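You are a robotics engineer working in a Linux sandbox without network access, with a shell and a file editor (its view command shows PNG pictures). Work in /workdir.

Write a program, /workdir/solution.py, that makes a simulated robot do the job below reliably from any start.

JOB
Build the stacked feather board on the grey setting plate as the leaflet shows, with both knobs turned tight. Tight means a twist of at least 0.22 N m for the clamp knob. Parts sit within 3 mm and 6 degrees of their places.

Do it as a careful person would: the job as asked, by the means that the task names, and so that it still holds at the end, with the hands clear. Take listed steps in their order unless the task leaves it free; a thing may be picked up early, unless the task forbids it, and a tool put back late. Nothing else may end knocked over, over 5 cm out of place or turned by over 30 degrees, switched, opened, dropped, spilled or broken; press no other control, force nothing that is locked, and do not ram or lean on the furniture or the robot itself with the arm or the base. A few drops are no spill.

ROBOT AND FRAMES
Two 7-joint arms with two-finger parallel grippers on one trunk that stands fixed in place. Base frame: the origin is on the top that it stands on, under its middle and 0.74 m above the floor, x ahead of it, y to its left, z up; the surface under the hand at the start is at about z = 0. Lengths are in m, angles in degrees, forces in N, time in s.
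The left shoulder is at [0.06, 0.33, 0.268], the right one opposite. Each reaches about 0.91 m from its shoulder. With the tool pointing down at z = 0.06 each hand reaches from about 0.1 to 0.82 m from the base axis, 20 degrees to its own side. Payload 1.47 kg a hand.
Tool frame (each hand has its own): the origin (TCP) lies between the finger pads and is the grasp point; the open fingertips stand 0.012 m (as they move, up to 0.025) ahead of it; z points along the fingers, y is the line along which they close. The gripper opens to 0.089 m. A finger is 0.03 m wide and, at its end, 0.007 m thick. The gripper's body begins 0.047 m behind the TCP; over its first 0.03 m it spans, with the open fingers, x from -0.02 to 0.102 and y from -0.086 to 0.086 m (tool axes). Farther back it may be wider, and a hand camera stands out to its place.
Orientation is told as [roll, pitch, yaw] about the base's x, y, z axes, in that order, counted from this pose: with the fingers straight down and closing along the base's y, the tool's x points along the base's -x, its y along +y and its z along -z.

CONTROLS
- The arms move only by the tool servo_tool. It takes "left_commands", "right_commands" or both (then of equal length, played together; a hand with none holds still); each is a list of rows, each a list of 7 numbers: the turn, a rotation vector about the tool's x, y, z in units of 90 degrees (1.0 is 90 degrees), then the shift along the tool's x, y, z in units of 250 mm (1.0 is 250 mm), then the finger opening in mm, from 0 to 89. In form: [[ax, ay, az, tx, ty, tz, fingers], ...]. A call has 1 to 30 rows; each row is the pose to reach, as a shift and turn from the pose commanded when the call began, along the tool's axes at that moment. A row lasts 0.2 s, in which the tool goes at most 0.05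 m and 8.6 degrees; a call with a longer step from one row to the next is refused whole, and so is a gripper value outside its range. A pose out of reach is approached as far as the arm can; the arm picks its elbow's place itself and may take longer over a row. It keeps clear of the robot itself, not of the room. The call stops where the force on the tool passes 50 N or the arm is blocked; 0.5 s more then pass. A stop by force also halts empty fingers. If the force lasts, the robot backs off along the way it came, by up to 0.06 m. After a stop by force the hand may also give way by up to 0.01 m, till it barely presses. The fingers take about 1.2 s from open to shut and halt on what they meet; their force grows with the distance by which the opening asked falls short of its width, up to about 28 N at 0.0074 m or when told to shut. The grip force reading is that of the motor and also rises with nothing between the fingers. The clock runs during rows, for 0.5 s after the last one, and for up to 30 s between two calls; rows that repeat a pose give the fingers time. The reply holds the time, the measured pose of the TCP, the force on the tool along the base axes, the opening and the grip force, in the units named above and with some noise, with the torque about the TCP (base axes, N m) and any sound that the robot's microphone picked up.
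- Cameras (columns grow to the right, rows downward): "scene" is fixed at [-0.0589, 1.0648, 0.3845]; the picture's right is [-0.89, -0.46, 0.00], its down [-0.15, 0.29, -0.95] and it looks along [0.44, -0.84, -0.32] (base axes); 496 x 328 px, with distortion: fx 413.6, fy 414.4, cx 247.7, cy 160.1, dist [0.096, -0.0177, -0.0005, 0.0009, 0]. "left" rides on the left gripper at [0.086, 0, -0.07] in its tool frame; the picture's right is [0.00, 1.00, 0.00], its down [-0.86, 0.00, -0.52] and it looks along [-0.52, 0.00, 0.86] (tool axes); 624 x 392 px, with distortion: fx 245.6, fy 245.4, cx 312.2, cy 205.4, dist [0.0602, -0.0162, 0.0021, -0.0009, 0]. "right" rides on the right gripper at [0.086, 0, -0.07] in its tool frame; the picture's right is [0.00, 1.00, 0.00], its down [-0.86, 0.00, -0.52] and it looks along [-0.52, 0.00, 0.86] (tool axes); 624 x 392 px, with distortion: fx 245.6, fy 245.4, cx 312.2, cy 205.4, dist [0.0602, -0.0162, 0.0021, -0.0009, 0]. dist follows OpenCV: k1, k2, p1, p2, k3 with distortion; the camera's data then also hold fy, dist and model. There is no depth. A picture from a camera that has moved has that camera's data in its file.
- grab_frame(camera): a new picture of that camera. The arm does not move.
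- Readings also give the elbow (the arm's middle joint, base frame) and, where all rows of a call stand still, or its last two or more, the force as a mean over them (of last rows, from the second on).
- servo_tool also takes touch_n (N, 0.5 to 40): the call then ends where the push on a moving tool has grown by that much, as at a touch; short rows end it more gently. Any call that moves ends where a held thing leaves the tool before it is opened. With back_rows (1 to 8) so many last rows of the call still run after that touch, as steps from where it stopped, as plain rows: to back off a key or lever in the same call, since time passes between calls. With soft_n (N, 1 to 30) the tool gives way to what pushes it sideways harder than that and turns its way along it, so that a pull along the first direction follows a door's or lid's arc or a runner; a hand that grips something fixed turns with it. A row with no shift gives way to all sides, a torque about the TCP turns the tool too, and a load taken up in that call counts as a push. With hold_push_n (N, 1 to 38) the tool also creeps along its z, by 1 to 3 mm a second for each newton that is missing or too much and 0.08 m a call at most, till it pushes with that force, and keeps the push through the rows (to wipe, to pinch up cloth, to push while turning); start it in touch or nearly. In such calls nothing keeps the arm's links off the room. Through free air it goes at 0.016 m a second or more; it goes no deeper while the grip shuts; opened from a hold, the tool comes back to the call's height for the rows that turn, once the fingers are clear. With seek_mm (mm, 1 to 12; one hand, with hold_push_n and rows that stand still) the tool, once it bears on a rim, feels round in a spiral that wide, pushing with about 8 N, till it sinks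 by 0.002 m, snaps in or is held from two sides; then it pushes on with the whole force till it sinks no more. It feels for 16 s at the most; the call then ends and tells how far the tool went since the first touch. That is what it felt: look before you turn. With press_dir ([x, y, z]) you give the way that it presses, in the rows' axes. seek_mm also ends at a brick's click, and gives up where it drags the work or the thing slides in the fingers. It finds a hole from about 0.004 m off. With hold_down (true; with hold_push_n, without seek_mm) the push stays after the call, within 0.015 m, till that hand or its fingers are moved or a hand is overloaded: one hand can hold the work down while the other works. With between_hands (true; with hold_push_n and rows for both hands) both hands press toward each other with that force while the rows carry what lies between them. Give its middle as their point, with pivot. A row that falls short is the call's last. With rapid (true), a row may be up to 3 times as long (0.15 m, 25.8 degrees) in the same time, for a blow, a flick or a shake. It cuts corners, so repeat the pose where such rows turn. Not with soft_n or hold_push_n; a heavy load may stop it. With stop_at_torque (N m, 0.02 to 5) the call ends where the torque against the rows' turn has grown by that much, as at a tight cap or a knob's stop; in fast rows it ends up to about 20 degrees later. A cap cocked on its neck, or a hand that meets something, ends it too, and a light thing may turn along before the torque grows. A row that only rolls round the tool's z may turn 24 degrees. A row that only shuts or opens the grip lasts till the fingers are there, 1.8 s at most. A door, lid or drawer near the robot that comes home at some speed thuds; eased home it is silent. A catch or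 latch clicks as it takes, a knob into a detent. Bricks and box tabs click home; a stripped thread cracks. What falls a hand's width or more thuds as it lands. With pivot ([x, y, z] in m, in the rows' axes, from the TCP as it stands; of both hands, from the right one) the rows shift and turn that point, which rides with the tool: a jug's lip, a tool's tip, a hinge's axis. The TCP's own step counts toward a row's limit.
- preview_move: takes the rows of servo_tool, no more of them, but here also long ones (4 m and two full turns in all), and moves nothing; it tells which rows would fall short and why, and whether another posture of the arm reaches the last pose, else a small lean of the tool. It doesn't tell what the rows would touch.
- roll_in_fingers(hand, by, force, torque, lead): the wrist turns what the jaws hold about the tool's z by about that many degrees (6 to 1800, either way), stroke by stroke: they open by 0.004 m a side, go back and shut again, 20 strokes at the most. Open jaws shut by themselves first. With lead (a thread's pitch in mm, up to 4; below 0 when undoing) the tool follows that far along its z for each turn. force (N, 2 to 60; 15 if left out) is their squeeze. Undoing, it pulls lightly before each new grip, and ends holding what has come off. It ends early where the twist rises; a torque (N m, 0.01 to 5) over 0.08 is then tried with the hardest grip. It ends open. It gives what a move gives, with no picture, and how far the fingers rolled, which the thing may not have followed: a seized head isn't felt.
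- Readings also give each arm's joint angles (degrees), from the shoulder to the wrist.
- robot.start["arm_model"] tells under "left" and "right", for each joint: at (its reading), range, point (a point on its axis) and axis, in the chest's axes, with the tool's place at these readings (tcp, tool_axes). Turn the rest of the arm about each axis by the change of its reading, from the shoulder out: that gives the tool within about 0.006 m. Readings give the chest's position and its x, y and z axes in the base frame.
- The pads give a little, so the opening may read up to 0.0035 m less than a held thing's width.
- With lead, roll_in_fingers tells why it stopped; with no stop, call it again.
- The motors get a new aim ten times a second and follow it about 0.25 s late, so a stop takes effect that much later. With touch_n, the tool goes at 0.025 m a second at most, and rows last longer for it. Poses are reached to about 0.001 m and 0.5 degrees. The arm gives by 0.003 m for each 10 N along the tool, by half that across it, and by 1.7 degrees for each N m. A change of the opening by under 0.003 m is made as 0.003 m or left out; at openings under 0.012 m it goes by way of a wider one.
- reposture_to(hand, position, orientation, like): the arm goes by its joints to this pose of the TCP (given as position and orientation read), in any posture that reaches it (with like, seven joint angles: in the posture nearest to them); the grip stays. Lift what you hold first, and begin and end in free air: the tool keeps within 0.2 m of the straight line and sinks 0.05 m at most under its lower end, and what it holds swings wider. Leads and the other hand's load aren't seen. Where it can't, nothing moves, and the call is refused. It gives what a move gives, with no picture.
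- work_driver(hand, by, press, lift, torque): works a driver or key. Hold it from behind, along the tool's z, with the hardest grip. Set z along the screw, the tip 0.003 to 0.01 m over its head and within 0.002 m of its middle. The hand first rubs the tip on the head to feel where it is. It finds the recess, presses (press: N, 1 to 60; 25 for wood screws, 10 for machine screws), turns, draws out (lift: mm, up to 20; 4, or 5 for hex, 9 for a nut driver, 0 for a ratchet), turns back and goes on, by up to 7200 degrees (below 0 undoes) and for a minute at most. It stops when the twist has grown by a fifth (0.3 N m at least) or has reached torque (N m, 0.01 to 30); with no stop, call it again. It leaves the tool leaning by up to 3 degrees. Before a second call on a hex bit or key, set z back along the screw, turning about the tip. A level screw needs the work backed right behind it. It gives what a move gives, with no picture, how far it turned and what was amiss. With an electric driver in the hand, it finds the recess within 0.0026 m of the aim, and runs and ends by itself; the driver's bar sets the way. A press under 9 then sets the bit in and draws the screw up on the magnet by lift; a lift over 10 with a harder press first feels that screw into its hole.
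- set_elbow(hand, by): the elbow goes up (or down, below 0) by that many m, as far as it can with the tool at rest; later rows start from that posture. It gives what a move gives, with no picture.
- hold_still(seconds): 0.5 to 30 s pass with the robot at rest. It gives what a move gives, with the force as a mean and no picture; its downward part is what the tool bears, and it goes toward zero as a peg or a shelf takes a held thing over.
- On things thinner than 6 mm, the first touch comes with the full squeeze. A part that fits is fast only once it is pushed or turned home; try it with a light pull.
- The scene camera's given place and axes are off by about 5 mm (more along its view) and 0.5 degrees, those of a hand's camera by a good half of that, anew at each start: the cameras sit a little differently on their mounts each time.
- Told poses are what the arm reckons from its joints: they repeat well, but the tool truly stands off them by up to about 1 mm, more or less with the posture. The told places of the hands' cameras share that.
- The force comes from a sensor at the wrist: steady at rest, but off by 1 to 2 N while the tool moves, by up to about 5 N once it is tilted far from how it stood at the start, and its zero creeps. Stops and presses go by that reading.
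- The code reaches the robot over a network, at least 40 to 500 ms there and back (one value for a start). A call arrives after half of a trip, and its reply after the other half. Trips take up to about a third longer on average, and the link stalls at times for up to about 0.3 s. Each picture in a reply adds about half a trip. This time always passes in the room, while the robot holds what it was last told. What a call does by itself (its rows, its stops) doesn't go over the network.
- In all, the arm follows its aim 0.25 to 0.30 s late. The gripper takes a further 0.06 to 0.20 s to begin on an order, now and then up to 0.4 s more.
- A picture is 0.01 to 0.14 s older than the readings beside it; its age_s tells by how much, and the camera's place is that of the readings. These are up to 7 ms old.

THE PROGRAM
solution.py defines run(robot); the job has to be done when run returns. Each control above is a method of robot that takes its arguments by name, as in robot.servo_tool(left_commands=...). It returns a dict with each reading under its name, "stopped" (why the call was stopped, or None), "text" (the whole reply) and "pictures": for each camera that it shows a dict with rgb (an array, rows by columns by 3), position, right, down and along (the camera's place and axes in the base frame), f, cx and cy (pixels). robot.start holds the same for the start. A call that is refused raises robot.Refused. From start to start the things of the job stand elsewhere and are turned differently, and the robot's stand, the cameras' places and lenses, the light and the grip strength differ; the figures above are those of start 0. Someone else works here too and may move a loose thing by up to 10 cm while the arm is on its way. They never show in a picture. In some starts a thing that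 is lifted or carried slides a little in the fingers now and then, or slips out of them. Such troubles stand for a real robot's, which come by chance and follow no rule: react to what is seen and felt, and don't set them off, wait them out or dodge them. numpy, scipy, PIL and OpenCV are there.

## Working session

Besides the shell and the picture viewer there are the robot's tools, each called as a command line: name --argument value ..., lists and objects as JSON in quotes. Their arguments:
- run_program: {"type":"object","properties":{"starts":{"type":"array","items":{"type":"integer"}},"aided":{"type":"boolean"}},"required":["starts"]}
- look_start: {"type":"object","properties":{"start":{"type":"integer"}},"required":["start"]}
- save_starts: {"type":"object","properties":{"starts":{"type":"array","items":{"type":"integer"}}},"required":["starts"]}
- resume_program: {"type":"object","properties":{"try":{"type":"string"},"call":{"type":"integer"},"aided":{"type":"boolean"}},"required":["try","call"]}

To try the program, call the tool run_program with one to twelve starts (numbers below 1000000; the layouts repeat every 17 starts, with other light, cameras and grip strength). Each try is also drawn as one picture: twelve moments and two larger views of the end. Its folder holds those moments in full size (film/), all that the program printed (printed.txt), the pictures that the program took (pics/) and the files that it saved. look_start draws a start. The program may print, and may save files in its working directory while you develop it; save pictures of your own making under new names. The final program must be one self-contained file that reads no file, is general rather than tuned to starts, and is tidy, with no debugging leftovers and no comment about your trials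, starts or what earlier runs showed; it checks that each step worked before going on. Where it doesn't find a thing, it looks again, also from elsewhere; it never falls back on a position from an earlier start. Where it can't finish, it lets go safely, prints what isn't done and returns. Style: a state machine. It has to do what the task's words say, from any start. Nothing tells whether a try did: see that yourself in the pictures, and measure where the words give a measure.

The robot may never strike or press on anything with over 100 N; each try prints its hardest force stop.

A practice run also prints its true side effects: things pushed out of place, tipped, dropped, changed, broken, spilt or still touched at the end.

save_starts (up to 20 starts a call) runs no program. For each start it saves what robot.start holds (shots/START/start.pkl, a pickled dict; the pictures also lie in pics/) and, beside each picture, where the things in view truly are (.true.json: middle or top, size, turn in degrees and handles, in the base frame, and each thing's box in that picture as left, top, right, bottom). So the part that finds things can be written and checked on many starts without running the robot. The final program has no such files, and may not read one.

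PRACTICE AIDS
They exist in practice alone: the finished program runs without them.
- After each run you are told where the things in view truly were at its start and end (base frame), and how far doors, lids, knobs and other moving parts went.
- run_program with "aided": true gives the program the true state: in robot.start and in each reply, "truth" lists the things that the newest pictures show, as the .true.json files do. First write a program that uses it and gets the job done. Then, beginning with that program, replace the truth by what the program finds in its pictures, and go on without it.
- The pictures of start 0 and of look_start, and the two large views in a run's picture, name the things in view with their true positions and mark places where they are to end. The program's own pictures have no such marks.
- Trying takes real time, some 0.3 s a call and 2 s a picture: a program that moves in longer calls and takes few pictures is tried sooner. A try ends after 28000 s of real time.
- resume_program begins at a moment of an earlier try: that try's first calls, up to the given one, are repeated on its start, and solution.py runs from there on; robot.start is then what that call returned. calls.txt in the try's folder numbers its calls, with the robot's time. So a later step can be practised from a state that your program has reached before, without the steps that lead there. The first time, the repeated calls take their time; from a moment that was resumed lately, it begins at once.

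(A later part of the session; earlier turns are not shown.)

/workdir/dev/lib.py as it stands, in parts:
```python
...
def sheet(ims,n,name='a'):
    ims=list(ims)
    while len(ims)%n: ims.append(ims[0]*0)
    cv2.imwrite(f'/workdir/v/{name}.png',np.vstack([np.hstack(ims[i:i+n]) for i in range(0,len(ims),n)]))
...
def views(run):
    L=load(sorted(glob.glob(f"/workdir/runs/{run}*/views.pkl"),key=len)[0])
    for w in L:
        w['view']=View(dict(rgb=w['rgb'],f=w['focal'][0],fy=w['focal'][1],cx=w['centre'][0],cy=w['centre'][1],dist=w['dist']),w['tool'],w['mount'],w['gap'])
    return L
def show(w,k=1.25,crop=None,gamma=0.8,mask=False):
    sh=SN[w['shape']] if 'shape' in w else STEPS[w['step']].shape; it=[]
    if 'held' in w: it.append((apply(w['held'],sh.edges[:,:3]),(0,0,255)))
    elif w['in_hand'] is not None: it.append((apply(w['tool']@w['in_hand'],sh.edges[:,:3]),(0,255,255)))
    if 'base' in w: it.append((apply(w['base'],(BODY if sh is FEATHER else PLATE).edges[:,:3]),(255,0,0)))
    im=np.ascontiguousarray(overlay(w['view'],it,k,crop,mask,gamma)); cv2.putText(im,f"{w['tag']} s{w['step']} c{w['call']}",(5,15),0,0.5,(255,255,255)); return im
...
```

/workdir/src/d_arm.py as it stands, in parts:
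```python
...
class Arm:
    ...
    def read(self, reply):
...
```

run_program --starts '[0,1,3,4,5,7,10,11,12,14,15,16]' --aided true

```text
start 0: the program ran to its end; ended at 1240 s after 752 calls; force stops 0; side effects: none; picture: runs/034_start0/film.png
truly, at the start (base frame, m): mitre bar middle [0.441, 0.225, 0.045], turned -91.0 degrees; feather board body middle [0.232, 0.51, 0.01], turned -99.0 degrees; feather middle [0.392, -0.022, 0.008], turned 152.0 degrees; feather middle [0.503, 0.154, 0.008], turned -108.0 degrees; feather middle [0.339, 0.053, 0.008], turned -179.0 degrees; feather middle [0.188, 0.163, 0.008], turned -107.0 degrees; feather board body middle [0.433, 0.463, 0.01], turned 103.0 degrees; feather middle [0.417, 0.066, 0.008], turned -73.0 degrees; feather middle [0.187, 0.038, 0.008], turned 179.0 degrees; feather middle [0.27, -0.006, 0.008], turned 37.0 degrees; feather middle [0.498, -0.102, 0.008], turned 166.0 degrees; spacer middle [0.224, 0.242, 0.014], turned -171.0 degrees; spacer middle [0.488, 0.292, 0.014], turned -143.0 degrees; clamp knob middle [0.324, -0.211, 0.013], turned 79.0 degrees; clamp knob middle [0.614, -0.189, 0.013], turned 53.0 degrees; feather board leaflet middle [0.644, 0.22, 0.133], turned -90.0 degrees
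truly, at the end (base frame, m): mitre bar middle [0.35, 0.22, 0.053], turned -90.0 degrees; feather board body middle [0.232, 0.51, 0.01], turned -99.0 degrees; feather middle [0.392, -0.022, 0.008], turned 152.0 degrees; feather middle [0.289, 0.285, 0.029], turned -92.0 degrees; feather middle [0.289, 0.157, 0.029], turned -92.0 degrees; feather middle [0.137, -0.213, 0.008], turned 116.0 degrees; feather middle [0.289, 0.253, 0.029], turned -92.0 degrees; feather board body middle [0.343, 0.22, 0.028], turned -90.0 degrees; feather middle [0.055, -0.098, 0.008], turned 60.0 degrees; feather middle [0.289, 0.221, 0.029], turned -91.0 degrees; feather middle [0.289, 0.189, 0.029], turned -92.0 degrees; feather middle [0.27, -0.006, 0.008], turned 37.0 degrees; feather middle [0.47, 0.009, 0.008], turned 2.0 degrees; spacer middle [0.349, 0.298, 0.051], turned -143.0 degrees; spacer middle [0.377, 0.294, 0.051], turned -162.0 degrees; clamp knob middle [0.324, -0.211, 0.013], turned 79.0 degrees

start 1: the program ran to its end; ended at 1784 s after 1052 calls; force stops 0; side effects: none; picture: runs/034_start1/film.png
truly, at the start (base frame, m): mitre bar middle [0.463, 0.31, 0.045], turned -85.0 degrees; feather board body middle [0.219, 0.496, 0.01], turned 37.0 degrees; feather middle [0.522, -0.13, 0.008], turned 85.0 degrees; feather middle [0.211, 0.354, 0.008], turned -71.0 degrees; feather middle [0.343, 0.042, 0.008], turned 68.0 degrees; feather middle [0.473, -0.05, 0.008], turned 174.0 degrees; feather board body middle [0.415, 0.524, 0.01], turned -99.0 degrees; feather middle [0.317, -0.138, 0.008], turned 16.0 degrees; feather middle [0.482, 0.14, 0.008], turned 166.0 degrees; feather middle [0.207, 0.106, 0.008], turned -24.0 degrees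; feather middle [0.619, 0.044, 0.008], turned 129.0 degrees; feather middle [0.389, -0.078, 0.008], turned -178.0 degrees; spacer middle [0.446, 0.014, 0.014], turned 41.0 degrees; spacer middle [0.417, 0.078, 0.014], turned 53.0 degrees; clamp knob middle [0.161, 0.233, 0.013], turned -126.0 degrees; clamp knob middle [0.633, -0.033, 0.013], turned -12.0 degrees
truly, at the end (base frame, m): feather board body middle [0.343, 0.27, 0.074], turned -91.0 degrees; feather middle [0.29, 0.303, 0.076], turned -91.0 degrees; feather middle [0.289, 0.239, 0.076], turned -91.0 degrees; feather middle [0.29, 0.334, 0.076], turned -91.0 degrees; feather middle [0.289, 0.206, 0.029], turned -91.0 degrees; feather middle [0.289, 0.334, 0.029], turned -91.0 degrees; feather board body middle [0.342, 0.27, 0.028], turned -90.0 degrees; feather middle [0.289, 0.238, 0.029], turned -91.0 degrees; feather middle [0.29, 0.271, 0.076], turned -91.0 degrees; feather middle [0.289, 0.27, 0.029], turned -91.0 degrees; feather middle [0.288, 0.207, 0.076], turned -91.0 degrees; feather middle [0.289, 0.302, 0.029], turned -91.0 degrees; spacer middle [0.35, 0.192, 0.051], turned 39.0 degrees; spacer middle [0.351, 0.348, 0.051], turned 83.0 degrees; clamp knob middle [0.349, 0.347, 0.096], turned -154.0 degrees; clamp knob middle [0.611, 0.082, 0.013], turned 63.0 degrees

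start 3: the program ran to its end; ended at 1920 s after 1301 calls; force stops 0; side effects: fb spacer is still touched; picture: runs/034_start3/film.png
truly, at the start (base frame, m): mitre bar middle [0.448, 0.202, 0.045], turned -93.0 degrees; feather board body middle [0.229, 0.396, 0.01], turned 20.0 degrees; feather middle [0.507, 0.173, 0.008], turned 152.0 degrees; feather middle [0.108, -0.044, 0.008], turned -121.0 degrees; feather middle [0.255, -0.304, 0.008], turned 135.0 degrees; feather middle [0.259, -0.105, 0.008], turned -162.0 degrees; feather middle [0.614, -0.114, 0.008], turned -49.0 degrees; feather board body middle [0.418, 0.431, 0.01], turned -92.0 degrees; feather middle [0.51, -0.255, 0.008], turned 16.0 degrees; feather middle [0.342, -0.031, 0.008], turned 31.0 degrees; feather middle [0.169, 0.234, 0.008], turned -84.0 degrees; feather middle [0.22, -0.006, 0.008], turned 143.0 degrees; feather middle [0.44, 0.043, 0.008], turned 104.0 degrees; spacer middle [0.5, 0.005, 0.014], turned 172.0 degrees; spacer middle [0.635, -0.05, 0.014], turned 173.0 degrees; clamp knob middle [0.429, -0.203, 0.013], turned 131.0 degrees
truly, at the end (base frame, m): mitre bar middle [0.35, 0.171, 0.053], turned -90.0 degrees; feather board body middle [0.346, 0.171, 0.03], turned -92.0 degrees; feather middle [0.535, 0.186, 0.008], turned -176.0 degrees; feather middle [0.295, 0.235, 0.03], turned -90.0 degrees; feather middle [0.255, -0.304, 0.008], turned 135.0 degrees; feather middle [0.29, 0.108, 0.029], turned -92.0 degrees; feather middle [0.294, 0.203, 0.03], turned -90.0 degrees; feather board body middle [0.45, 0.229, 0.019], turned -89.0 degrees; feather middle [0.291, 0.14, 0.029], turned -91.0 degrees; feather middle [0.293, 0.172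, 0.03], turned -91.0 degrees; feather middle [0.169, 0.234, 0.008], turned -84.0 degrees; feather middle [0.22, -0.006, 0.008], turned 143.0 degrees; feather middle [0.44, 0.043, 0.008], turned 104.0 degrees; spacer middle [0.35, 0.249, 0.054], turned 177.0 degrees; spacer middle [0.351, 0.249, 0.108], turned -158.0 degrees; clamp knob middle [0.429, -0.203, 0.013], turned 131.0 degrees

start 4: the program ran to its end; ended at 766 s after 445 calls; force stops 0; side effects: none; picture: runs/034_start4/film.png
truly, at the start (base frame, m): mitre bar middle [0.438, 0.093, 0.045], turned -88.0 degrees; feather board body middle [0.207, 0.284, 0.01], turned 89.0 degrees; feather middle [0.492, -0.025, 0.008], turned -2.0 degrees; feather middle [0.222, 0.057, 0.008], turned -162.0 degrees; feather middle [0.237, -0.124, 0.008], turned -57.0 degrees; feather middle [0.211, -0.205, 0.008], turned 53.0 degrees; feather board body middle [0.38, 0.385, 0.01], turned 67.0 degrees; feather middle [0.497, 0.087, 0.008], turned 171.0 degrees; feather middle [0.292, -0.36, 0.008], turned -10.0 degrees; feather middle [0.427, -0.349, 0.008], turned -103.0 degrees; feather middle [0.295, -0.216, 0.008], turned -126.0 degrees; feather middle [0.327, -0.114, 0.008], turned -107.0 degrees; spacer middle [0.545, -0.306, 0.014], turned -5.0 degrees; spacer middle [0.362, -0.221, 0.014], turned 114.0 degrees; clamp knob middle [0.461, -0.112, 0.013], turned 70.0 degrees; clamp knob middle [0.486, -0.233, 0.013], turned -30.0 degrees
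truly, at the end (base frame, m): mitre bar middle [0.35, 0.119, 0.053], turned -90.0 degrees; feather board body middle [0.207, 0.284, 0.01], turned 89.0 degrees; feather middle [0.482, 0.055, 0.008], turned -139.0 degrees; feather middle [0.102, -0.17, 0.008], turned -18.0 degrees; feather middle [0.29, 0.119, 0.029], turned -91.0 degrees; feather middle [0.289, 0.087, 0.029], turned -91.0 degrees; feather middle [0.211, -0.205, 0.008], turned 53.0 degrees; feather board body middle [0.343, 0.119, 0.028], turned -90.0 degrees; feather middle [0.289, 0.055, 0.029], turned -91.0 degrees; feather middle [0.292, -0.36, 0.008], turned -10.0 degrees; feather middle [0.427, -0.349, 0.008], turned -103.0 degrees; feather middle [0.29, 0.183, 0.029], turned -91.0 degrees; feather middle [0.29, 0.151, 0.029], turned -91.0 degrees; spacer middle [0.35, 0.197, 0.051], turned 55.0 degrees; spacer middle [0.351, 0.103, 0.031], turned -2.0 degrees; clamp knob middle [0.461, -0.112, 0.013], turned 70.0 degrees

start 5: the program ran to its end; ended at 1227 s after 655 calls; force stops 0; side effects: none; picture: runs/034_start5/film.png
truly, at the start (base frame, m): mitre bar middle [0.46, 0.478, 0.045], turned -93.0 degrees; feather board body middle [0.2, 0.742, 0.01], turned -53.0 degrees; feather middle [0.265, 0.215, 0.008], turned -87.0 degrees; feather middle [0.346, 0.116, 0.008], turned -137.0 degrees; feather middle [0.203, 0.362, 0.008], turned -2.0 degrees; feather middle [0.102, 0.201, 0.008], turned -34.0 degrees; feather board body middle [0.539, 0.782, 0.01], turned -19.0 degrees; feather middle [0.205, 0.045, 0.008], turned -29.0 degrees; feather middle [0.374, 0.243, 0.008], turned 179.0 degrees; feather middle [0.464, 0.124, 0.008], turned 97.0 degrees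; feather middle [0.541, 0.172, 0.008], turned -154.0 degrees; feather middle [0.469, 0.3, 0.008], turned -89.0 degrees; spacer middle [0.499, 0.617, 0.014], turned -9.0 degrees; spacer middle [0.3, 0.31, 0.014], turned 46.0 degrees; clamp knob middle [0.516, 0.045, 0.013], turned 60.0 degrees; clamp knob middle [0.284, 0.009, 0.013], turned -81.0 degrees
truly, at the end (base frame, m): mitre bar middle [0.35, 0.471, 0.053], turned -90.0 degrees; feather board body middle [0.343, 0.471, 0.028], turned -90.0 degrees; feather middle [0.265, 0.215, 0.008], turned -87.0 degrees; feather middle [0.29, 0.535, 0.029], turned -91.0 degrees; feather middle [0.203, 0.362, 0.008], turned -2.0 degrees; feather middle [0.102, 0.201, 0.008], turned -34.0 degrees; feather board body middle [0.539, 0.782, 0.01], turned -19.0 degrees; feather middle [0.289, 0.439, 0.029], turned -91.0 degrees; feather middle [0.289, 0.503, 0.029], turned -91.0 degrees; feather middle [0.464, 0.124, 0.008], turned 97.0 degrees; feather middle [0.289, 0.471, 0.029], turned -91.0 degrees; feather middle [0.289, 0.407, 0.029], turned -91.0 degrees; spacer middle [0.351, 0.549, 0.051], turned -37.0 degrees; spacer middle [0.358, 0.466, 0.031], turned 1.0 degrees; clamp knob middle [0.516, 0.045, 0.013], turned 60.0 degrees; clamp knob middle [0.284, 0.009, 0.013], turned -81.0 degrees

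start 7: the program ran to its end; ended at 740 s after 377 calls; force stops 0; side effects: none; picture: runs/034_start7/film.png
truly, at the start (base frame, m): mitre bar middle [0.489, 0.124, 0.045], turned -84.0 degrees; feather board body middle [0.264, 0.364, 0.01], turned -91.0 degrees; feather middle [0.288, -0.166, 0.008], turned 32.0 degrees; feather middle [0.24, -0.063, 0.008], turned 42.0 degrees; feather middle [0.546, -0.328, 0.008], turned -157.0 degrees; feather middle [0.327, -0.261, 0.008], turned 109.0 degrees; feather board body middle [0.421, 0.406, 0.01], turned -106.0 degrees; feather middle [0.435, -0.249, 0.008], turned -58.0 degrees; feather middle [0.494, -0.141, 0.008], turned -41.0 degrees; feather middle [0.35, -0.094, 0.008], turned 103.0 degrees; feather middle [0.478, -0.022, 0.008], turned -15.0 degrees; feather middle [0.527, -0.25, 0.008], turned -49.0 degrees; clamp knob middle [0.397, -0.16, 0.013], turned 17.0 degrees; handle knob middle [0.33, -0.719, 0.076], turned -90.0 degrees; pusher handle middle [0.33, -0.62, 0.092], turned -90.0 degrees; riser middle [0.33, -0.62, 0.041], turned -90.0 degrees
truly, at the end (base frame, m): mitre bar middle [0.35, 0.12, 0.053], turned 90.0 degrees; feather board body middle [0.264, 0.364, 0.01], turned -91.0 degrees; feather middle [0.289, 0.056, 0.029], turned -91.0 degrees; feather middle [0.289, 0.087, 0.029], turned -90.0 degrees; feather middle [0.24, -0.063, 0.008], turned 42.0 degrees; feather middle [0.546, -0.328, 0.008], turned -157.0 degrees; feather middle [0.29, 0.12, 0.029], turned -93.0 degrees; feather board body middle [0.343, 0.12, 0.028], turned -90.0 degrees; feather middle [0.291, 0.184, 0.029], turned -91.0 degrees; feather middle [0.361, 0.073, 0.037],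 turned 121.0 degrees; feather middle [0.35, -0.094, 0.008], turned 103.0 degrees; feather middle [0.29, 0.151, 0.029], turned -91.0 degrees; feather middle [0.527, -0.25, 0.008], turned -49.0 degrees; spacer middle [0.268, 0.113, 0.042], turned -132.0 degrees; spacer middle [0.351, 0.197, 0.051], turned 177.0 degrees; clamp knob middle [0.397, -0.16, 0.013], turned 17.0 degrees

start 10: the program ran to its end; ended at 2314 s after 1237 calls; force stops 0; side effects: none; picture: runs/034_start10/film.png
truly, at the start (base frame, m): mitre bar middle [0.447, 0.592, 0.045], turned -88.0 degrees; feather board body middle [0.154, 0.808, 0.01], turned -101.0 degrees; feather middle [0.372, 0.345, 0.008], turned -22.0 degrees; feather middle [0.147, 0.598, 0.008], turned -100.0 degrees; feather middle [0.44, 0.289, 0.008], turned -116.0 degrees; feather middle [0.305, 0.222, 0.008], turned -23.0 degrees; feather middle [0.164, 0.483, 0.008], turned -155.0 degrees; feather board body middle [0.39, 0.837, 0.01], turned -105.0 degrees; feather middle [0.142, 0.267, 0.008], turned 178.0 degrees; feather middle [0.441, 0.113, 0.008], turned -108.0 degrees; feather middle [0.536, 0.175, 0.008], turned 78.0 degrees; feather middle [0.35, 0.095, 0.008], turned 175.0 degrees; feather middle [0.254, 0.356, 0.008], turned -103.0 degrees; spacer middle [0.222, 0.508, 0.014], turned 93.0 degrees; spacer middle [0.492, 0.644, 0.014], turned 178.0 degrees; clamp knob middle [0.482, 0.415, 0.013], turned 88.0 degrees
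truly, at the end (base frame, m): mitre bar middle [0.35, 0.57, 0.053], turned 90.0 degrees; feather board body middle [0.342, 0.57, 0.074], turned -91.0 degrees; feather middle [0.289, 0.538, 0.029], turned -91.0 degrees; feather middle [0.289, 0.601, 0.029], turned -90.0 degrees; feather middle [0.289, 0.569, 0.029], turned -90.0 degrees; feather middle [0.289, 0.506, 0.029], turned -91.0 degrees; feather middle [0.288, 0.538, 0.076], turned -91.0 degrees; feather board body middle [0.343, 0.57, 0.028], turned -90.0 degrees; feather middle [0.288, 0.507, 0.076], turned -92.0 degrees; feather middle [0.289, 0.602, 0.076], turned -91.0 degrees; feather middle [0.289, 0.634, 0.076], turned -90.0 degrees; feather middle [0.289, 0.633, 0.029], turned -90.0 degrees; feather middle [0.289, 0.57, 0.076], turned -91.0 degrees; clamp knob middle [0.35, 0.493, 0.096], turned 56.0 degrees; clamp knob middle [0.351, 0.649, 0.096], turned 63.0 degrees; leg middle [0.332, -0.436, 0.022], turned -87.0 degrees

start 11: the program ran to its end; ended at 1088 s after 587 calls; force stops 0; side effects: none; picture: runs/034_start11/film.png
truly, at the start (base frame, m): mitre bar middle [0.456, 0.042, 0.045], turned -100.0 degrees; feather board body middle [0.261, 0.302, 0.01], turned 170.0 degrees; feather middle [0.115, 0.007, 0.008], turned 128.0 degrees; feather middle [0.392, -0.193, 0.008], turned -89.0 degrees; feather middle [0.226, 0.1, 0.008], turned -15.0 degrees; feather middle [0.359, -0.075, 0.008], turned 80.0 degrees; feather middle [0.346, -0.304, 0.008], turned -64.0 degrees; feather board body middle [0.514, 0.393, 0.01], turned -152.0 degrees; feather middle [0.209, -0.263, 0.008], turned 74.0 degrees; feather middle [0.275, -0.178, 0.008], turned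 15.0 degrees; feather middle [0.569, -0.354, 0.008], turned -176.0 degrees; feather middle [0.505, -0.279, 0.008], turned -145.0 degrees; feather middle [0.241, -0.398, 0.008], turned -99.0 degrees; spacer middle [0.102, -0.228, 0.014], turned -19.0 degrees; spacer middle [0.22, -0.027, 0.014], turned 91.0 degrees; clamp knob middle [0.346, -0.374, 0.013], turned -52.0 degrees
truly, at the end (base frame, m): mitre bar middle [0.35, 0.07, 0.053], turned -90.0 degrees; feather board body middle [0.343, 0.069, 0.028], turned -90.0 degrees; feather middle [0.115, 0.007, 0.008], turned 128.0 degrees; feather middle [0.29, 0.101, 0.029], turned -90.0 degrees; feather middle [0.29, 0.069, 0.029], turned -91.0 degrees; feather middle [0.359, -0.075, 0.008], turned 80.0 degrees; feather middle [0.29, 0.037, 0.029], turned -91.0 degrees; feather board body middle [0.514, 0.393, 0.01], turned -152.0 degrees; feather middle [0.209, -0.263, 0.008], turned 74.0 degrees; feather middle [0.275, -0.178, 0.008], turned 15.0 degrees; feather middle [0.29, 0.005, 0.029], turned -90.0 degrees; feather middle [0.29, 0.133, 0.029], turned -91.0 degrees; feather middle [0.241, -0.398, 0.008], turned -99.0 degrees; spacer middle [0.378, 0.009, 0.051], turned -176.0 degrees; spacer middle [0.35, 0.148, 0.051], turned 89.0 degrees; clamp knob middle [0.346, -0.374, 0.013], turned -52.0 degrees

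start 12: the program ran to its end; ended at 924 s after 548 calls; force stops 0; side effects: none; picture: runs/034_start12/film.png
truly, at the start (base frame, m): mitre bar middle [0.392, 0.234, 0.045], turned -87.0 degrees; feather board body middle [0.213, 0.482, 0.01], turned -124.0 degrees; feather middle [0.376, -0.024, 0.008], turned 151.0 degrees; feather middle [0.23, -0.07, 0.008], turned 122.0 degrees; feather board body middle [0.401, 0.504, 0.01], turned -102.0 degrees; feather middle [0.403, -0.132, 0.008], turned 57.0 degrees; feather middle [0.269, 0.053, 0.008], turned 138.0 degrees; feather middle [0.607, -0.053, 0.008], turned 103.0 degrees; feather middle [0.479, -0.063, 0.008], turned -153.0 degrees; feather middle [0.307, -0.14, 0.008], turned -139.0 degrees; spacer middle [0.178, 0.237, 0.014], turned -163.0 degrees; spacer middle [0.364, 0.045, 0.014], turned 46.0 degrees; clamp knob middle [0.455, 0.208, 0.013], turned -155.0 degrees; clamp knob middle [0.326, -0.213, 0.013], turned -47.0 degrees; feather board leaflet middle [0.594, 0.22, 0.133], turned -90.0 degrees; handle knob middle [0.28, -0.423, 0.076], turned -90.0 degrees
truly, at the end (base frame, m): mitre bar middle [0.3, 0.221, 0.053], turned -90.0 degrees; feather board body middle [0.213, 0.482, 0.01], turned -124.0 degrees; feather middle [0.24, 0.188, 0.029], turned -91.0 degrees; feather middle [0.24, 0.22, 0.029], turned -91.0 degrees; feather middle [0.23, -0.07, 0.008], turned 121.0 degrees; feather board body middle [0.293, 0.22, 0.028], turned -90.0 degrees; feather middle [0.403, -0.132, 0.008], turned 57.0 degrees; feather middle [0.24, 0.252, 0.029], turned -91.0 degrees; feather middle [0.607, -0.053, 0.008], turned 103.0 degrees; feather middle [0.24,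 0.284, 0.029], turned -91.0 degrees; feather middle [0.24, 0.156, 0.029], turned -91.0 degrees; spacer middle [0.3, 0.298, 0.051], turned -143.0 degrees; spacer middle [0.311, 0.244, 0.031], turned -97.0 degrees; clamp knob middle [0.455, 0.208, 0.013], turned -155.0 degrees; clamp knob middle [0.326, -0.213, 0.013], turned -47.0 degrees; feather board leaflet middle [0.594, 0.22, 0.133], turned -90.0 degrees

start 14: the program ran to its end; ended at 1104 s after 684 calls; force stops 0; side effects: none; picture: runs/034_start14/film.png
truly, at the start (base frame, m): mitre bar middle [0.436, 0.295, 0.045], turned -93.0 degrees; feather board body middle [0.198, 0.519, 0.01], turned -65.0 degrees; feather middle [0.246, -0.092, 0.008], turned 5.0 degrees; feather middle [0.175, 0.228, 0.008], turned 9.0 degrees; feather middle [0.282, 0.03, 0.008], turned 170.0 degrees; feather middle [0.164, -0.161, 0.008], turned 179.0 degrees; feather middle [0.47, -0.003, 0.008], turned -69.0 degrees; feather board body middle [0.453, 0.563, 0.01], turned -87.0 degrees; feather middle [0.083, 0.217, 0.008], turned -167.0 degrees; feather middle [0.119, 0.07, 0.008], turned -138.0 degrees; feather middle [0.492, 0.116, 0.008], turned 84.0 degrees; feather middle [0.404, 0.003, 0.008], turned -12.0 degrees; feather middle [0.353, 0.079, 0.008], turned -161.0 degrees; spacer middle [0.369, -0.184, 0.014], turned 57.0 degrees; spacer middle [0.572, -0.073, 0.014], turned -154.0 degrees; clamp knob middle [0.492, 0.348, 0.013], turned 173.0 degrees
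truly, at the end (base frame, m): mitre bar middle [0.35, 0.271, 0.053], turned 90.0 degrees; feather board body middle [0.343, 0.27, 0.074], turned -90.0 degrees; feather middle [0.29, 0.207, 0.029], turned -92.0 degrees; feather middle [0.29, 0.271, 0.076], turned -91.0 degrees; feather middle [0.29, 0.303, 0.076], turned -91.0 degrees; feather middle [0.289, 0.239, 0.076], turned -92.0 degrees; feather middle [0.29, 0.302, 0.029], turned -91.0 degrees; feather board body middle [0.344, 0.27, 0.028], turned -90.0 degrees; feather middle [0.289, 0.207, 0.076], turned -92.0 degrees; feather middle [0.29, 0.27, 0.029], turned -91.0 degrees; feather middle [0.29, 0.335, 0.076], turned -91.0 degrees; feather middle [0.29, 0.239, 0.029], turned -91.0 degrees; feather middle [0.29, 0.334, 0.029], turned -91.0 degrees; spacer middle [0.35, 0.348, 0.051], turned 114.0 degrees; spacer middle [0.35, 0.192, 0.051], turned -153.0 degrees; clamp knob middle [0.35, 0.349, 0.096], turned 133.0 degrees

start 15: the program ran to its end; ended at 1106 s after 577 calls; force stops 0; side effects: none; picture: runs/034_start15/film.png
truly, at the start (base frame, m): mitre bar middle [0.442, 0.211, 0.045], turned -96.0 degrees; feather board body middle [0.236, 0.507, 0.01], turned -146.0 degrees; feather middle [0.272, 0.043, 0.008], turned 16.0 degrees; feather middle [0.395, -0.238, 0.008], turned 22.0 degrees; feather middle [0.278, -0.063, 0.008], turned 143.0 degrees; feather middle [0.486, 0.032, 0.008], turned 102.0 degrees; feather middle [0.24, -0.166, 0.008], turned -116.0 degrees; feather board body middle [0.45, 0.438, 0.01], turned -104.0 degrees; feather middle [0.446, -0.15, 0.008], turned -54.0 degrees; feather middle [0.349, 0.008, 0.008], turned 117.0 degrees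; feather middle [0.198, 0.191, 0.008], turned 142.0 degrees; feather middle [0.601, -0.072, 0.008], turned 116.0 degrees; feather middle [0.245, -0.265, 0.008], turned 25.0 degrees; spacer middle [0.499, 0.097, 0.014], turned 68.0 degrees; spacer middle [0.181, 0.292, 0.014], turned 149.0 degrees; clamp knob middle [0.455, -0.054, 0.013], turned -52.0 degrees
truly, at the end (base frame, m): mitre bar middle [0.35, 0.22, 0.053], turned -90.0 degrees; feather board body middle [0.236, 0.507, 0.01], turned -146.0 degrees; feather middle [0.288, 0.253, 0.029], turned -91.0 degrees; feather middle [0.334, -0.111, 0.008], turned 0.0 degrees; feather middle [0.288, 0.157, 0.029], turned -91.0 degrees; feather middle [0.287, 0.188, 0.029], turned -91.0 degrees; feather middle [0.287, 0.285, 0.029], turned -91.0 degrees; feather board body middle [0.341, 0.221, 0.028], turned -90.0 degrees; feather middle [0.288, 0.221, 0.029], turned -91.0 degrees; feather middle [0.349, 0.008, 0.008], turned 117.0 degrees; feather middle [0.198, 0.192, 0.008], turned 142.0 degrees; feather middle [0.601, -0.072, 0.008], turned 116.0 degrees; feather middle [0.245, -0.265, 0.008], turned 25.0 degrees; spacer middle [0.533, 0.241, 0.013], turned 177.0 degrees; spacer middle [0.35, 0.298, 0.051], turned 117.0 degrees; clamp knob middle [0.455, -0.054, 0.013], turned -52.0 degrees

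start 16: the program ran to its end; ended at 1317 s after 848 calls; force stops 0; side effects: none; picture: runs/034_start16/film.png
truly, at the start (base frame, m): mitre bar middle [0.453, 0.276, 0.045], turned -89.0 degrees; feather board body middle [0.147, 0.568, 0.01], turned -99.0 degrees; feather middle [0.296, 0.089, 0.008], turned 148.0 degrees; feather middle [0.211, -0.185, 0.008], turned -131.0 degrees; feather middle [0.45, 0.051, 0.008], turned 134.0 degrees; feather middle [0.408, -0.052, 0.008], turned 55.0 degrees; feather board body middle [0.336, 0.535, 0.01], turned 59.0 degrees; feather middle [0.5, 0.337, 0.008], turned 178.0 degrees; feather middle [0.217, 0.038, 0.008], turned -162.0 degrees; feather middle [0.21, 0.233, 0.008], turned 96.0 degrees; feather middle [0.511, -0.041, 0.008], turned 3.0 degrees; feather middle [0.099, -0.019, 0.008], turned -71.0 degrees; spacer middle [0.391, -0.223, 0.014], turned -133.0 degrees; spacer middle [0.303, -0.08, 0.014], turned 7.0 degrees; clamp knob middle [0.331, 0.017, 0.013], turned 111.0 degrees; clamp knob middle [0.408, 0.13, 0.013], turned 103.0 degrees
truly, at the end (base frame, m): mitre bar middle [0.35, 0.27, 0.053], turned 90.0 degrees; feather board body middle [0.343, 0.27, 0.028], turned -90.0 degrees; feather middle [0.29, 0.301, 0.076], turned -90.0 degrees; feather middle [0.289, 0.206, 0.029], turned -91.0 degrees; feather middle [0.289, 0.238, 0.029], turned -91.0 degrees; feather middle [0.289, 0.27, 0.029], turned -91.0 degrees; feather middle [0.289, 0.302, 0.029], turned -91.0 degrees; feather board body middle [0.343, 0.27, 0.075], turned -90.0 degrees; feather middle [0.29, 0.334, 0.076], turned -91.0 degrees; feather middle [0.29, 0.238, 0.076], turned -91.0 degrees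; feather middle [0.289, 0.334, 0.029], turned -91.0 degrees; feather middle [0.289, 0.27, 0.076], turned -91.0 degrees; spacer middle [0.35, 0.348, 0.051], turned -65.0 degrees; spacer middle [0.35, 0.192, 0.051], turned 37.0 degrees; clamp knob middle [0.331, 0.017, 0.013], turned 111.0 degrees; clamp knob middle [0.408, 0.13, 0.013], turned 103.0 degrees
```

```bash
cd /workdir; for d in runs/034_start*; do echo "== $d"; grep -E "^DROP|^[a-z_]+: |Not done|built|Error|^No |lies|fallen [a-z]" $d/log.txt | grep -v "test drop" | sed 's/  */ /g; s/(stopped[^:]*: /(/; s/; the commanded.*//; s/ \(left\|right\) \[.*\] gap/ gap/' | cut -c1-125 | awk '{if($0!=p){if(n>1)print "    x" n; print; n=0} n++; p=$0}' | head -${N:-22}; done 2>&1 | head -150
```

```text
== runs/034_start0
DROP feather (0, 40.0) 0.45 [ 0.1 -0.17 0.17]
 lies [463.5 -9.6 7.99] [ 0. -0. 1.] [([0.467, -0.01, 0.008], 180)]
 None fallen feather [453. -5.] gap 5 lean 58 32 
 lies [467.07 19.74 5.57] [ 0.87 -0.5 -0. ] [([0.467, 0.021, 0.006], 90)]
 None fallen feather [481. 18.] gap 19 lean 58 32 
DROP spacer (0, -78.0) 0.79 [0.04 0.08 0.18]
 lies [567.38 196.96 13.86] [ 1. -0. 0.] []
approach: the right arm has no clear route
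line_up: the spacer does not go in
    x2
right_elbow: [0.1728, -0.085, 0.3938]
line_up: the spacer does not go in
approach: the right arm has no clear route
line_up: the spacer does not go in
    x3
choose: no spacer can be brought to its seat
 lies [567.16 41.04 13.86] [ 1. -0. -0.] []
choose: no spacer can be brought to its seat
 lies [ 758.28 -103.02 25.83] [ 0.59 -0.67 0.46] []
choose: no spacer can be brought to its seat
 lies [566.59 396.04 13.86] [ 1. -0. -0.] []
choose: no spacer can be brought to its seat
== runs/034_start1
DROP feather (0, 8.0) 0.32 [ 0.11 -0.2 0.17]
 lies [438.82 116.01 7.99] [-0. -0. 1.] [([0.437, 0.116, 0.008], 180)]
 None fallen feather [450. 113.] gap 7 lean 58 32 
 lies [526.88 -34.27 5.57] [ 0.87 -0.5 -0. ] [([0.527, -0.033, 0.006], 90)]
 None fallen feather [538. -43.] gap 4 lean 58 32 
take: the feather has been moved
DROP feather (1, -24.0) 0.03 [ 0.2 -0.39 0.17]
 lies [640.76 -78.69 8.11] [-0.95 0.31 -0. ] [([0.639, -0.081, 0.008], 90)]
 None fallen feather [655. -79.] gap 6 lean 0 0 
 lies [487.62 31.39 8.11] [-0.95 0.31 -0. ] [([0.488, 0.029, 0.008], 90)]
 None fallen feather [499. 40.] gap 17 lean 50 52 
 lies [410.12 -21.75 5.57] [ 0.87 -0.5 0. ] [([0.41, -0.023, 0.006], 90)]
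 None fallen feather [410. -7.] gap 23 lean 58 32 
DROP feather (1, 72.0) 0.85 [-0.03 -0.08 0.19]
 lies [339.69 111.28 7.99] [-0. -0. 1.] [([0.342, 0.109, 0.008], 180)]
 None fallen feather [332. 120.] gap 10 lean 58 34 
 lies [291.64 85.24 8.11] [-0.95 0.31 -0. ] [([0.293, 0.086, 0.008], 90)]
 None fallen feather [278. 84.] gap 25 lean 58 52 
 lies [270.68 81.01 5.57] [ 0.87 -0.5 0. ] [([0.271, 0.081, 0.006], 90)]
 None fallen feather [279. 69.] gap 23 lean 50 40 
DROP knob (1, -78.0) 0.13 [ 0.29 -0.24 0.2 ]
 lies [753.09 173.76 15.48] [ 0. -0. -1.] []
== runs/034_start10
line_up: the feather does not go in
take: the spacer has been moved
line_up: the feather has slid in the fingers
carry: the left arm was stopped (the held thing left the tool
 lies [267.99 309.87 7.99] [-0. -0. 1.] [([0.27, 0.312, 0.008], 180)]
 None fallen feather [262. 300.] gap 23 lean 58 34 
 lies [305.01 368.58 8.11] [-0.95 0.31 0. ] [([0.306, 0.367, 0.008], 90)]
 None fallen feather [311. 381.] gap 13 lean 0 0 
 lies [330.99 387.85 8.11] [-0.95 0.31 0. ] [([0.332, 0.39, 0.008], 90)]
 None fallen feather [320. 379.] gap 29 lean 50 52 
 lies [327.9 375.32 5.57] [ 0.87 -0.5 -0. ] [([0.327, 0.375, 0.006], 90)]
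 None fallen feather [334. 388.] gap 23 lean 58 32 
take: the feather is out of reach this way
carry: the left arm was stopped (the held thing left the tool
line_up: the feather has slid in the fingers
 lies [153.2 589.1 8.11] [-0.95 0.31 -0. ] [([0.155, 0.591, 0.008], 90)]
 None fallen feather [139. 589.] gap 36 lean 0 0 
 lies [254.61 746.24 8.11] [-0.95 0.31 -0. ] [([0.255, 0.744, 0.008], 90)]
 None fallen feather [260. 759.] gap 25 lean 58 52 
 lies [266.24 764.27 5.57] [ 0.87 -0.5 -0. ] [([0.266, 0.764, 0.006], 90)]
 None fallen feather [253. 771.] gap 23 lean 58 32 
DROP feather (1, 72.0) 0.16 [-0.08 0.13 0.18]
== runs/034_start11
DROP feather (0, -24.0) 0.41 [ 0.18 -0.19 0.17]
 lies [ 508.6 -159.94 8.11] [-0.95 0.31 0. ] [([0.509, -0.162, 0.008], 90)]
 None fallen feather [ 521. -154.] gap 22 lean 0 0 
 lies [428.29 231.89 8.11] [-0.95 0.31 -0. ] [([0.429, 0.23, 0.008], 90)]
 None fallen feather [439. 240.] gap 24 lean 50 52 
 lies [329.63 401.36 5.57] [ 0.87 -0.5 -0. ] [([0.33, 0.4, 0.006], 90)]
 None fallen feather [329. 416.] gap 4 lean 58 32 
DROP feather (0, 8.0) 0.18 [ 0.02 -0.33 0.2 ]
 lies [ 255.87 -309.8 8.11] [-0.95 0.31 -0. ] [([0.258, -0.311, 0.008], 90)]
 None fallen feather [ 257. -296.] gap 6 lean 50 52 
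 lies [ 331.26 -143.85 5.57] [ 0.87 -0.5 -0. ] [([0.333, -0.142, 0.006], 90)]
 None fallen feather [ 339. -156.] gap 23 lean 40 50 
set_down: the feather does not stand where it was put
 lies [ 329.2 -143.67 5.57] [ 0.87 -0.5 -0. ] [([0.329, -0.144, 0.006], 90)]
 None fallen feather [ 327. -129.] gap 14 lean 40 50 
carry: the right arm was stopped (the held thing left the tool
DROP spacer (0, 78.0) 0.69 [ 0.04 -0.06 0.17]
 lies [586.73 45.37 13.86] [ 1. -0. -0.] []
choose: no spacer can be brought to its seat
 lies [ 568.03 -123.53 13.86] [ 1. -0. 0.] []
choose: no spacer can be brought to its seat
 lies [ 753.25 -184.72 13.86] [ 1. -0. -0.] []
== runs/034_start12
take: the spacer has been moved
DROP feather (0, -56.0) 0.48 [ 0.05 -0.15 0.22]
 lies [175.63 -12.48 5.57] [ 0.87 -0.5 -0. ] [([0.175, -0.013, 0.006], 90)]
 None fallen feather [180. 1.] gap 19 lean 58 32 
take: the left hand was stopped (the held thing left the tool
line_up: the feather does not go in
line_up: the feather has slid in the fingers
DROP spacer (0, -78.0) 0.81 [0.04 0.04 0.18]
 lies [483.69 112.89 18.28] [ 0.87 0.02 -0.5 ] []
 None fallen spacer [491. 123.] gap 4 lean 50 10 
take: the spacer is not between the fingers
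 lies [557.94 261.74 40.76] [ 0.74 -0.65 -0.14] []
choose: no spacer can be brought to its seat
 lies [516.83 396.05 13.86] [ 1. -0. -0.] []
choose: no spacer can be brought to its seat
 lies [708.79 519.95 13.86] [ 1. -0. 0.] []
choose: no spacer can be brought to its seat
 lies [516.49 394.14 13.86] [ 1. -0. 0.] []
choose: no spacer can be brought to its seat
 lies [709.3 521.38 13.86] [ 1. -0. -0.] []
choose: no spacer can be brought to its seat
 lies [516.06 394.21 13.86] [ 1. -0. -0.] []
== runs/034_start14
DROP body (1, 0) 0.18 [-0.05 0.24 0.17]
take: the feather has been moved
The feather board is built.
== runs/034_start15
DROP feather (0, -56.0) 0.09 [ 0.11 -0.34 0.18]
 lies [ 397.93 -128.99 8.11] [-0.95 0.31 -0. ] [([0.399, -0.131, 0.008], 90)]
 None fallen feather [ 411. -123.] gap 10 lean 58 52 
 lies [388.25 -76.24 5.57] [ 0.87 -0.5 -0. ] [([0.39, -0.077, 0.006], 90)]
 None fallen feather [381. -64.] gap 15 lean 50 40 
take: the feather has been moved
DROP feather (0, 40.0) 0.95 [-0.04 -0.05 0.17]
carry: the right arm has no clear route
DROP spacer (0, -78.0) 0.69 [0.07 0.03 0.19]
 lies [588.87 197.18 46.18] [ 0.76 -0.65 0.09] []
choose: no spacer can be brought to its seat
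 lies [622.25 34.34 13.86] [ 1. -0. -0.] []
choose: no spacer can be brought to its seat
 lies [570.47 26.15 13.86] [ 1. -0. 0.] []
choose: no spacer can be brought to its seat
 lies [592.27 106.37 14. ] [-0. -0. -1.] []
choose: no spacer can be brought to its seat
 lies [670.88 10.98 13.86] [ 1. -0. 0.] []
choose: no spacer can be brought to its seat
 lies [657.53 21.85 17.82] [ 0.58 -0.68 0.44] []
choose: no spacer can be brought to its seat
 lies [566.23 43.39 13.86] [ 1. -0. 0.] []
== runs/034_start16
DROP feather (0, 8.0) 0.41 [-0.03 -0.09 0.18]
 lies [154.66 168.89 5.57] [ 0.87 -0.5 0. ] [([0.156, 0.169, 0.006], 90)]
approach: the left arm has no clear route
 None fallen feather [141. 166.] gap 35 lean 15 15 
 lies [472.89 428.17 5.57] [ 0.87 -0.5 0. ] [([0.473, 0.428, 0.006], 90)]
 None fallen feather [461. 420.] gap 9 lean 58 32 
set_down: the feather does not stand where it was put
```

```bash
cd /workdir; for d in 16 3 4 5 7; do echo "== $d"; grep -E "^DROP|^[a-z_]+: |Not done|built|Error|^No |lies|fallen [a-z]" runs/034_start$d/log.txt | grep -v "test drop" | sed 's/  */ /g; s/(stopped[^:]*: /(/; s/; the commanded.*//; s/ \(left\|right\) \[.*\] gap/ gap/' | cut -c1-125 | awk '{if($0!=p){if(n>1)print "    x" n; print; n=0} n++; p=$0}' | grep -v "fallen feather\|5.57\|8.11" | head -16; done 2>&1; for d in 1 10; do echo "== $d";  grep -E "^DROP|^[a-z_]+: |Not done|built|Error|^No |lies|fallen [a-z]" runs/034_start$d/log.txt | tail -12 | cut -c1-120| sed 's/  */ /g'; done
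```

```text
== 16
DROP feather (0, 8.0) 0.41 [-0.03 -0.09 0.18]
approach: the left arm has no clear route
set_down: the feather does not stand where it was put
carry: the feather is not between the fingers
 lies [546.52 507.8 7.99] [-0. -0. 1.] [([0.545, 0.507, 0.008], 180)]
carry: the left arm was stopped (the held thing left the tool
DROP feather (0, 72.0) 0.80 [-0.06 -0.09 0.17]
DROP feather (1, -56.0) 0.70 [ 0.04 -0.02 0.19]
choose: no feather can be brought to its seat
choose: no feather can be brought to its seat
No feather is to be found.
Not done: feather, knob, knob
== 3
DROP body (0, 0) 0.71 [0.03 0.06 0.17]
 lies [434.22 232.82 27.7 ] [ 0. -0. -1.] [([0.43, 0.232, 0.023], 11)]
line_up: the body has slid in the fingers
    x3
line_up: the body does not go in
    x2
DROP feather (0, -24.0) 0.99 [-0.06 0.03 0.17]
square_up: the body on the board cannot be reached
    x4
check: the spacer is not in its seat
approach: the left arm has no clear route
line_up: the spacer does not go in
    x5
approach: the left arm has no clear route
line_up: the spacer does not go in
== 4
take: the body has been moved
DROP feather (0, 72.0) 0.31 [ 0.08 -0.14 0.18]
DROP spacer (0, -78.0) 0.99 [0.02 0.08 0.17]
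 lies [629.37 71.62 28.87] [-0.34 0.63 0.7 ] []
choose: no spacer can be brought to its seat
 lies [562.73 150.54 13.86] [ 1. -0. -0.] []
choose: no spacer can be brought to its seat
 lies [569.05 294.44 13.86] [ 1. -0. -0.] []
choose: no spacer can be brought to its seat
 lies [766.11 389.46 13.86] [ 1. -0. -0.] []
choose: no spacer can be brought to its seat
 lies [567.16 153.17 13.86] [ 1. -0. -0.] []
choose: no spacer can be brought to its seat
 lies [567.94 292.87 13.86] [ 1. -0. -0.] []
choose: no spacer can be brought to its seat
 lies [766.65 379.15 13.86] [ 1. -0. -0.] []
== 5
DROP feather (0, -56.0) 0.63 [ 0.07 -0. 0.19]
 lies [414.85 448.81 17.04] [-0.73 0.5 0.46] [([0.415, 0.45, 0.016], 110)]
take: the feather is not between the fingers
 lies [420.67 439.62 7.99] [ 0. -0. 1.] [([0.419, 0.442, 0.008], 180)]
take: the feather is not between the fingers
 lies [475.5 375.43 7.99] [-0. -0. 1.] [([0.475, 0.378, 0.008], 180)]
DROP feather (0, 8.0) 0.08 [ 0.11 -0.14 0.17]
DROP feather (0, 40.0) 0.32 [-0.03 -0.31 0.17]
DROP spacer (0, -78.0) 0.64 [ 0.02 -0.02 0.18]
 lies [584.36 644.19 62.61] [ 0.74 -0.65 -0.17] []
choose: no spacer can be brought to its seat
 lies [565.82 485.42 13.86] [ 1. -0. 0.] []
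choose: no spacer can be brought to its seat
 lies [565.66 453.86 13.86] [ 1. -0. 0.] []
choose: no spacer can be brought to its seat
 lies [565.82 482.72 13.86] [ 1. -0. -0.] []
== 7
DROP mitre bar (0, 0) 0.24 [0.12 0.03 0.17]
DROP feather (0, -24.0) 0.78 [-0. -0.02 0.21]
 lies [361.03 71.6 36.73] [-0.94 0.15 0.29] [([0.361, 0.073, 0.037], 73)]
DROP spacer (0, -78.0) 0.57 [-0.04 -0.02 0.17]
 lies [266.46 112.49 39.23] [ 0.62 -0.77 -0.16] [([0.29, 0.12, 0.029], 1), ([0.268, 0.113, 0.042], 100)]
choose: no spacer can be brought to its seat
 lies [ 72.76 278.92 13.86] [ 1. -0. 0.] []
choose: no spacer can be brought to its seat
 lies [563. -58.42 43.35] [ 0.71 -0.66 -0.25] []
choose: no spacer can be brought to its seat
 lies [ 750.33 -238.25 53.64] [ 0.58 -0.66 -0.47] []
choose: no spacer can be brought to its seat
 lies [560.64 -59.2 39.11] [ 0.71 -0.65 -0.26] []
choose: no spacer can be brought to its seat
 lies [ 748.78 -235.97 59.29] [ 0.58 -0.67 0.47] []
choose: no spacer can be brought to its seat
== 1
 lies [753.09 173.76 15.48] [ 0. -0. -1.] []
check: the knob is not in its seat
choose: no knob can be brought to its seat
 lies [592.86 93.75 49.84] [-0.51 0.6 0.62] []
 None fallen knob [592. 82.] left [ 45. 49. -0. 67. -48. 99. 128.] gap 4 lean 58 9 
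approach: the left arm has no clear route
 lies [740.72 154.74 9.52] [-0. -0. 1.] []
choose: no knob can be brought to its seat
 lies [609.58 113.12 15.48] [ 0. -0. -1.] []
choose: no knob can be brought to its seat
No knob is to be found.
Not done: knob
== 10
 None fallen feather [301. 708.] left [ -61. 1. 0. 125. -0. 53. -124.] gap 8 lean 0 0 
 lies [273.1 752.39 5.57] [ 0.87 -0.5 -0. ] [([0.273, 0.752, 0.006], 90)]
 None fallen feather [260. 759.] left [-51. 55. -1. 53. -22. 126. 155.] gap 23 lean 58 32 
DROP knob (1, -78.0) 0.92 [0.03 0.06 0.19]
carry: test drop
 lies [440.14 827.35 15.48] [ 0. -0. -1.] [([0.439, 0.826, 0.013], 0)]
 None fallen knob [440. 827.] left [-52. 34. 0. 80. -0. 67. 108.] gap 42 lean 0 0 
check: the knob is not in its seat
DROP knob (1, 78.0) 0.05 [0.1 0.14 0.17]
carry: test drop
check: the knob is not in its seat
The feather board is built.
```

```bash
cd /workdir; export OMP_NUM_THREADS=1; cat > dev/x14.py <<'E'
exec(open('/workdir/dev/lib.py').read())
ims=[]
for s in (0,4,5,7,11,15):
    L=[w for w in views(f'034_start{s}') if w['tag']=='hunt' and w['shape']=='spacer'][:2]
    for w in L: ims.append(show(w,0.75))
sheet(ims,4)
E
python dev/x14.py
```

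```text
(no output)
```

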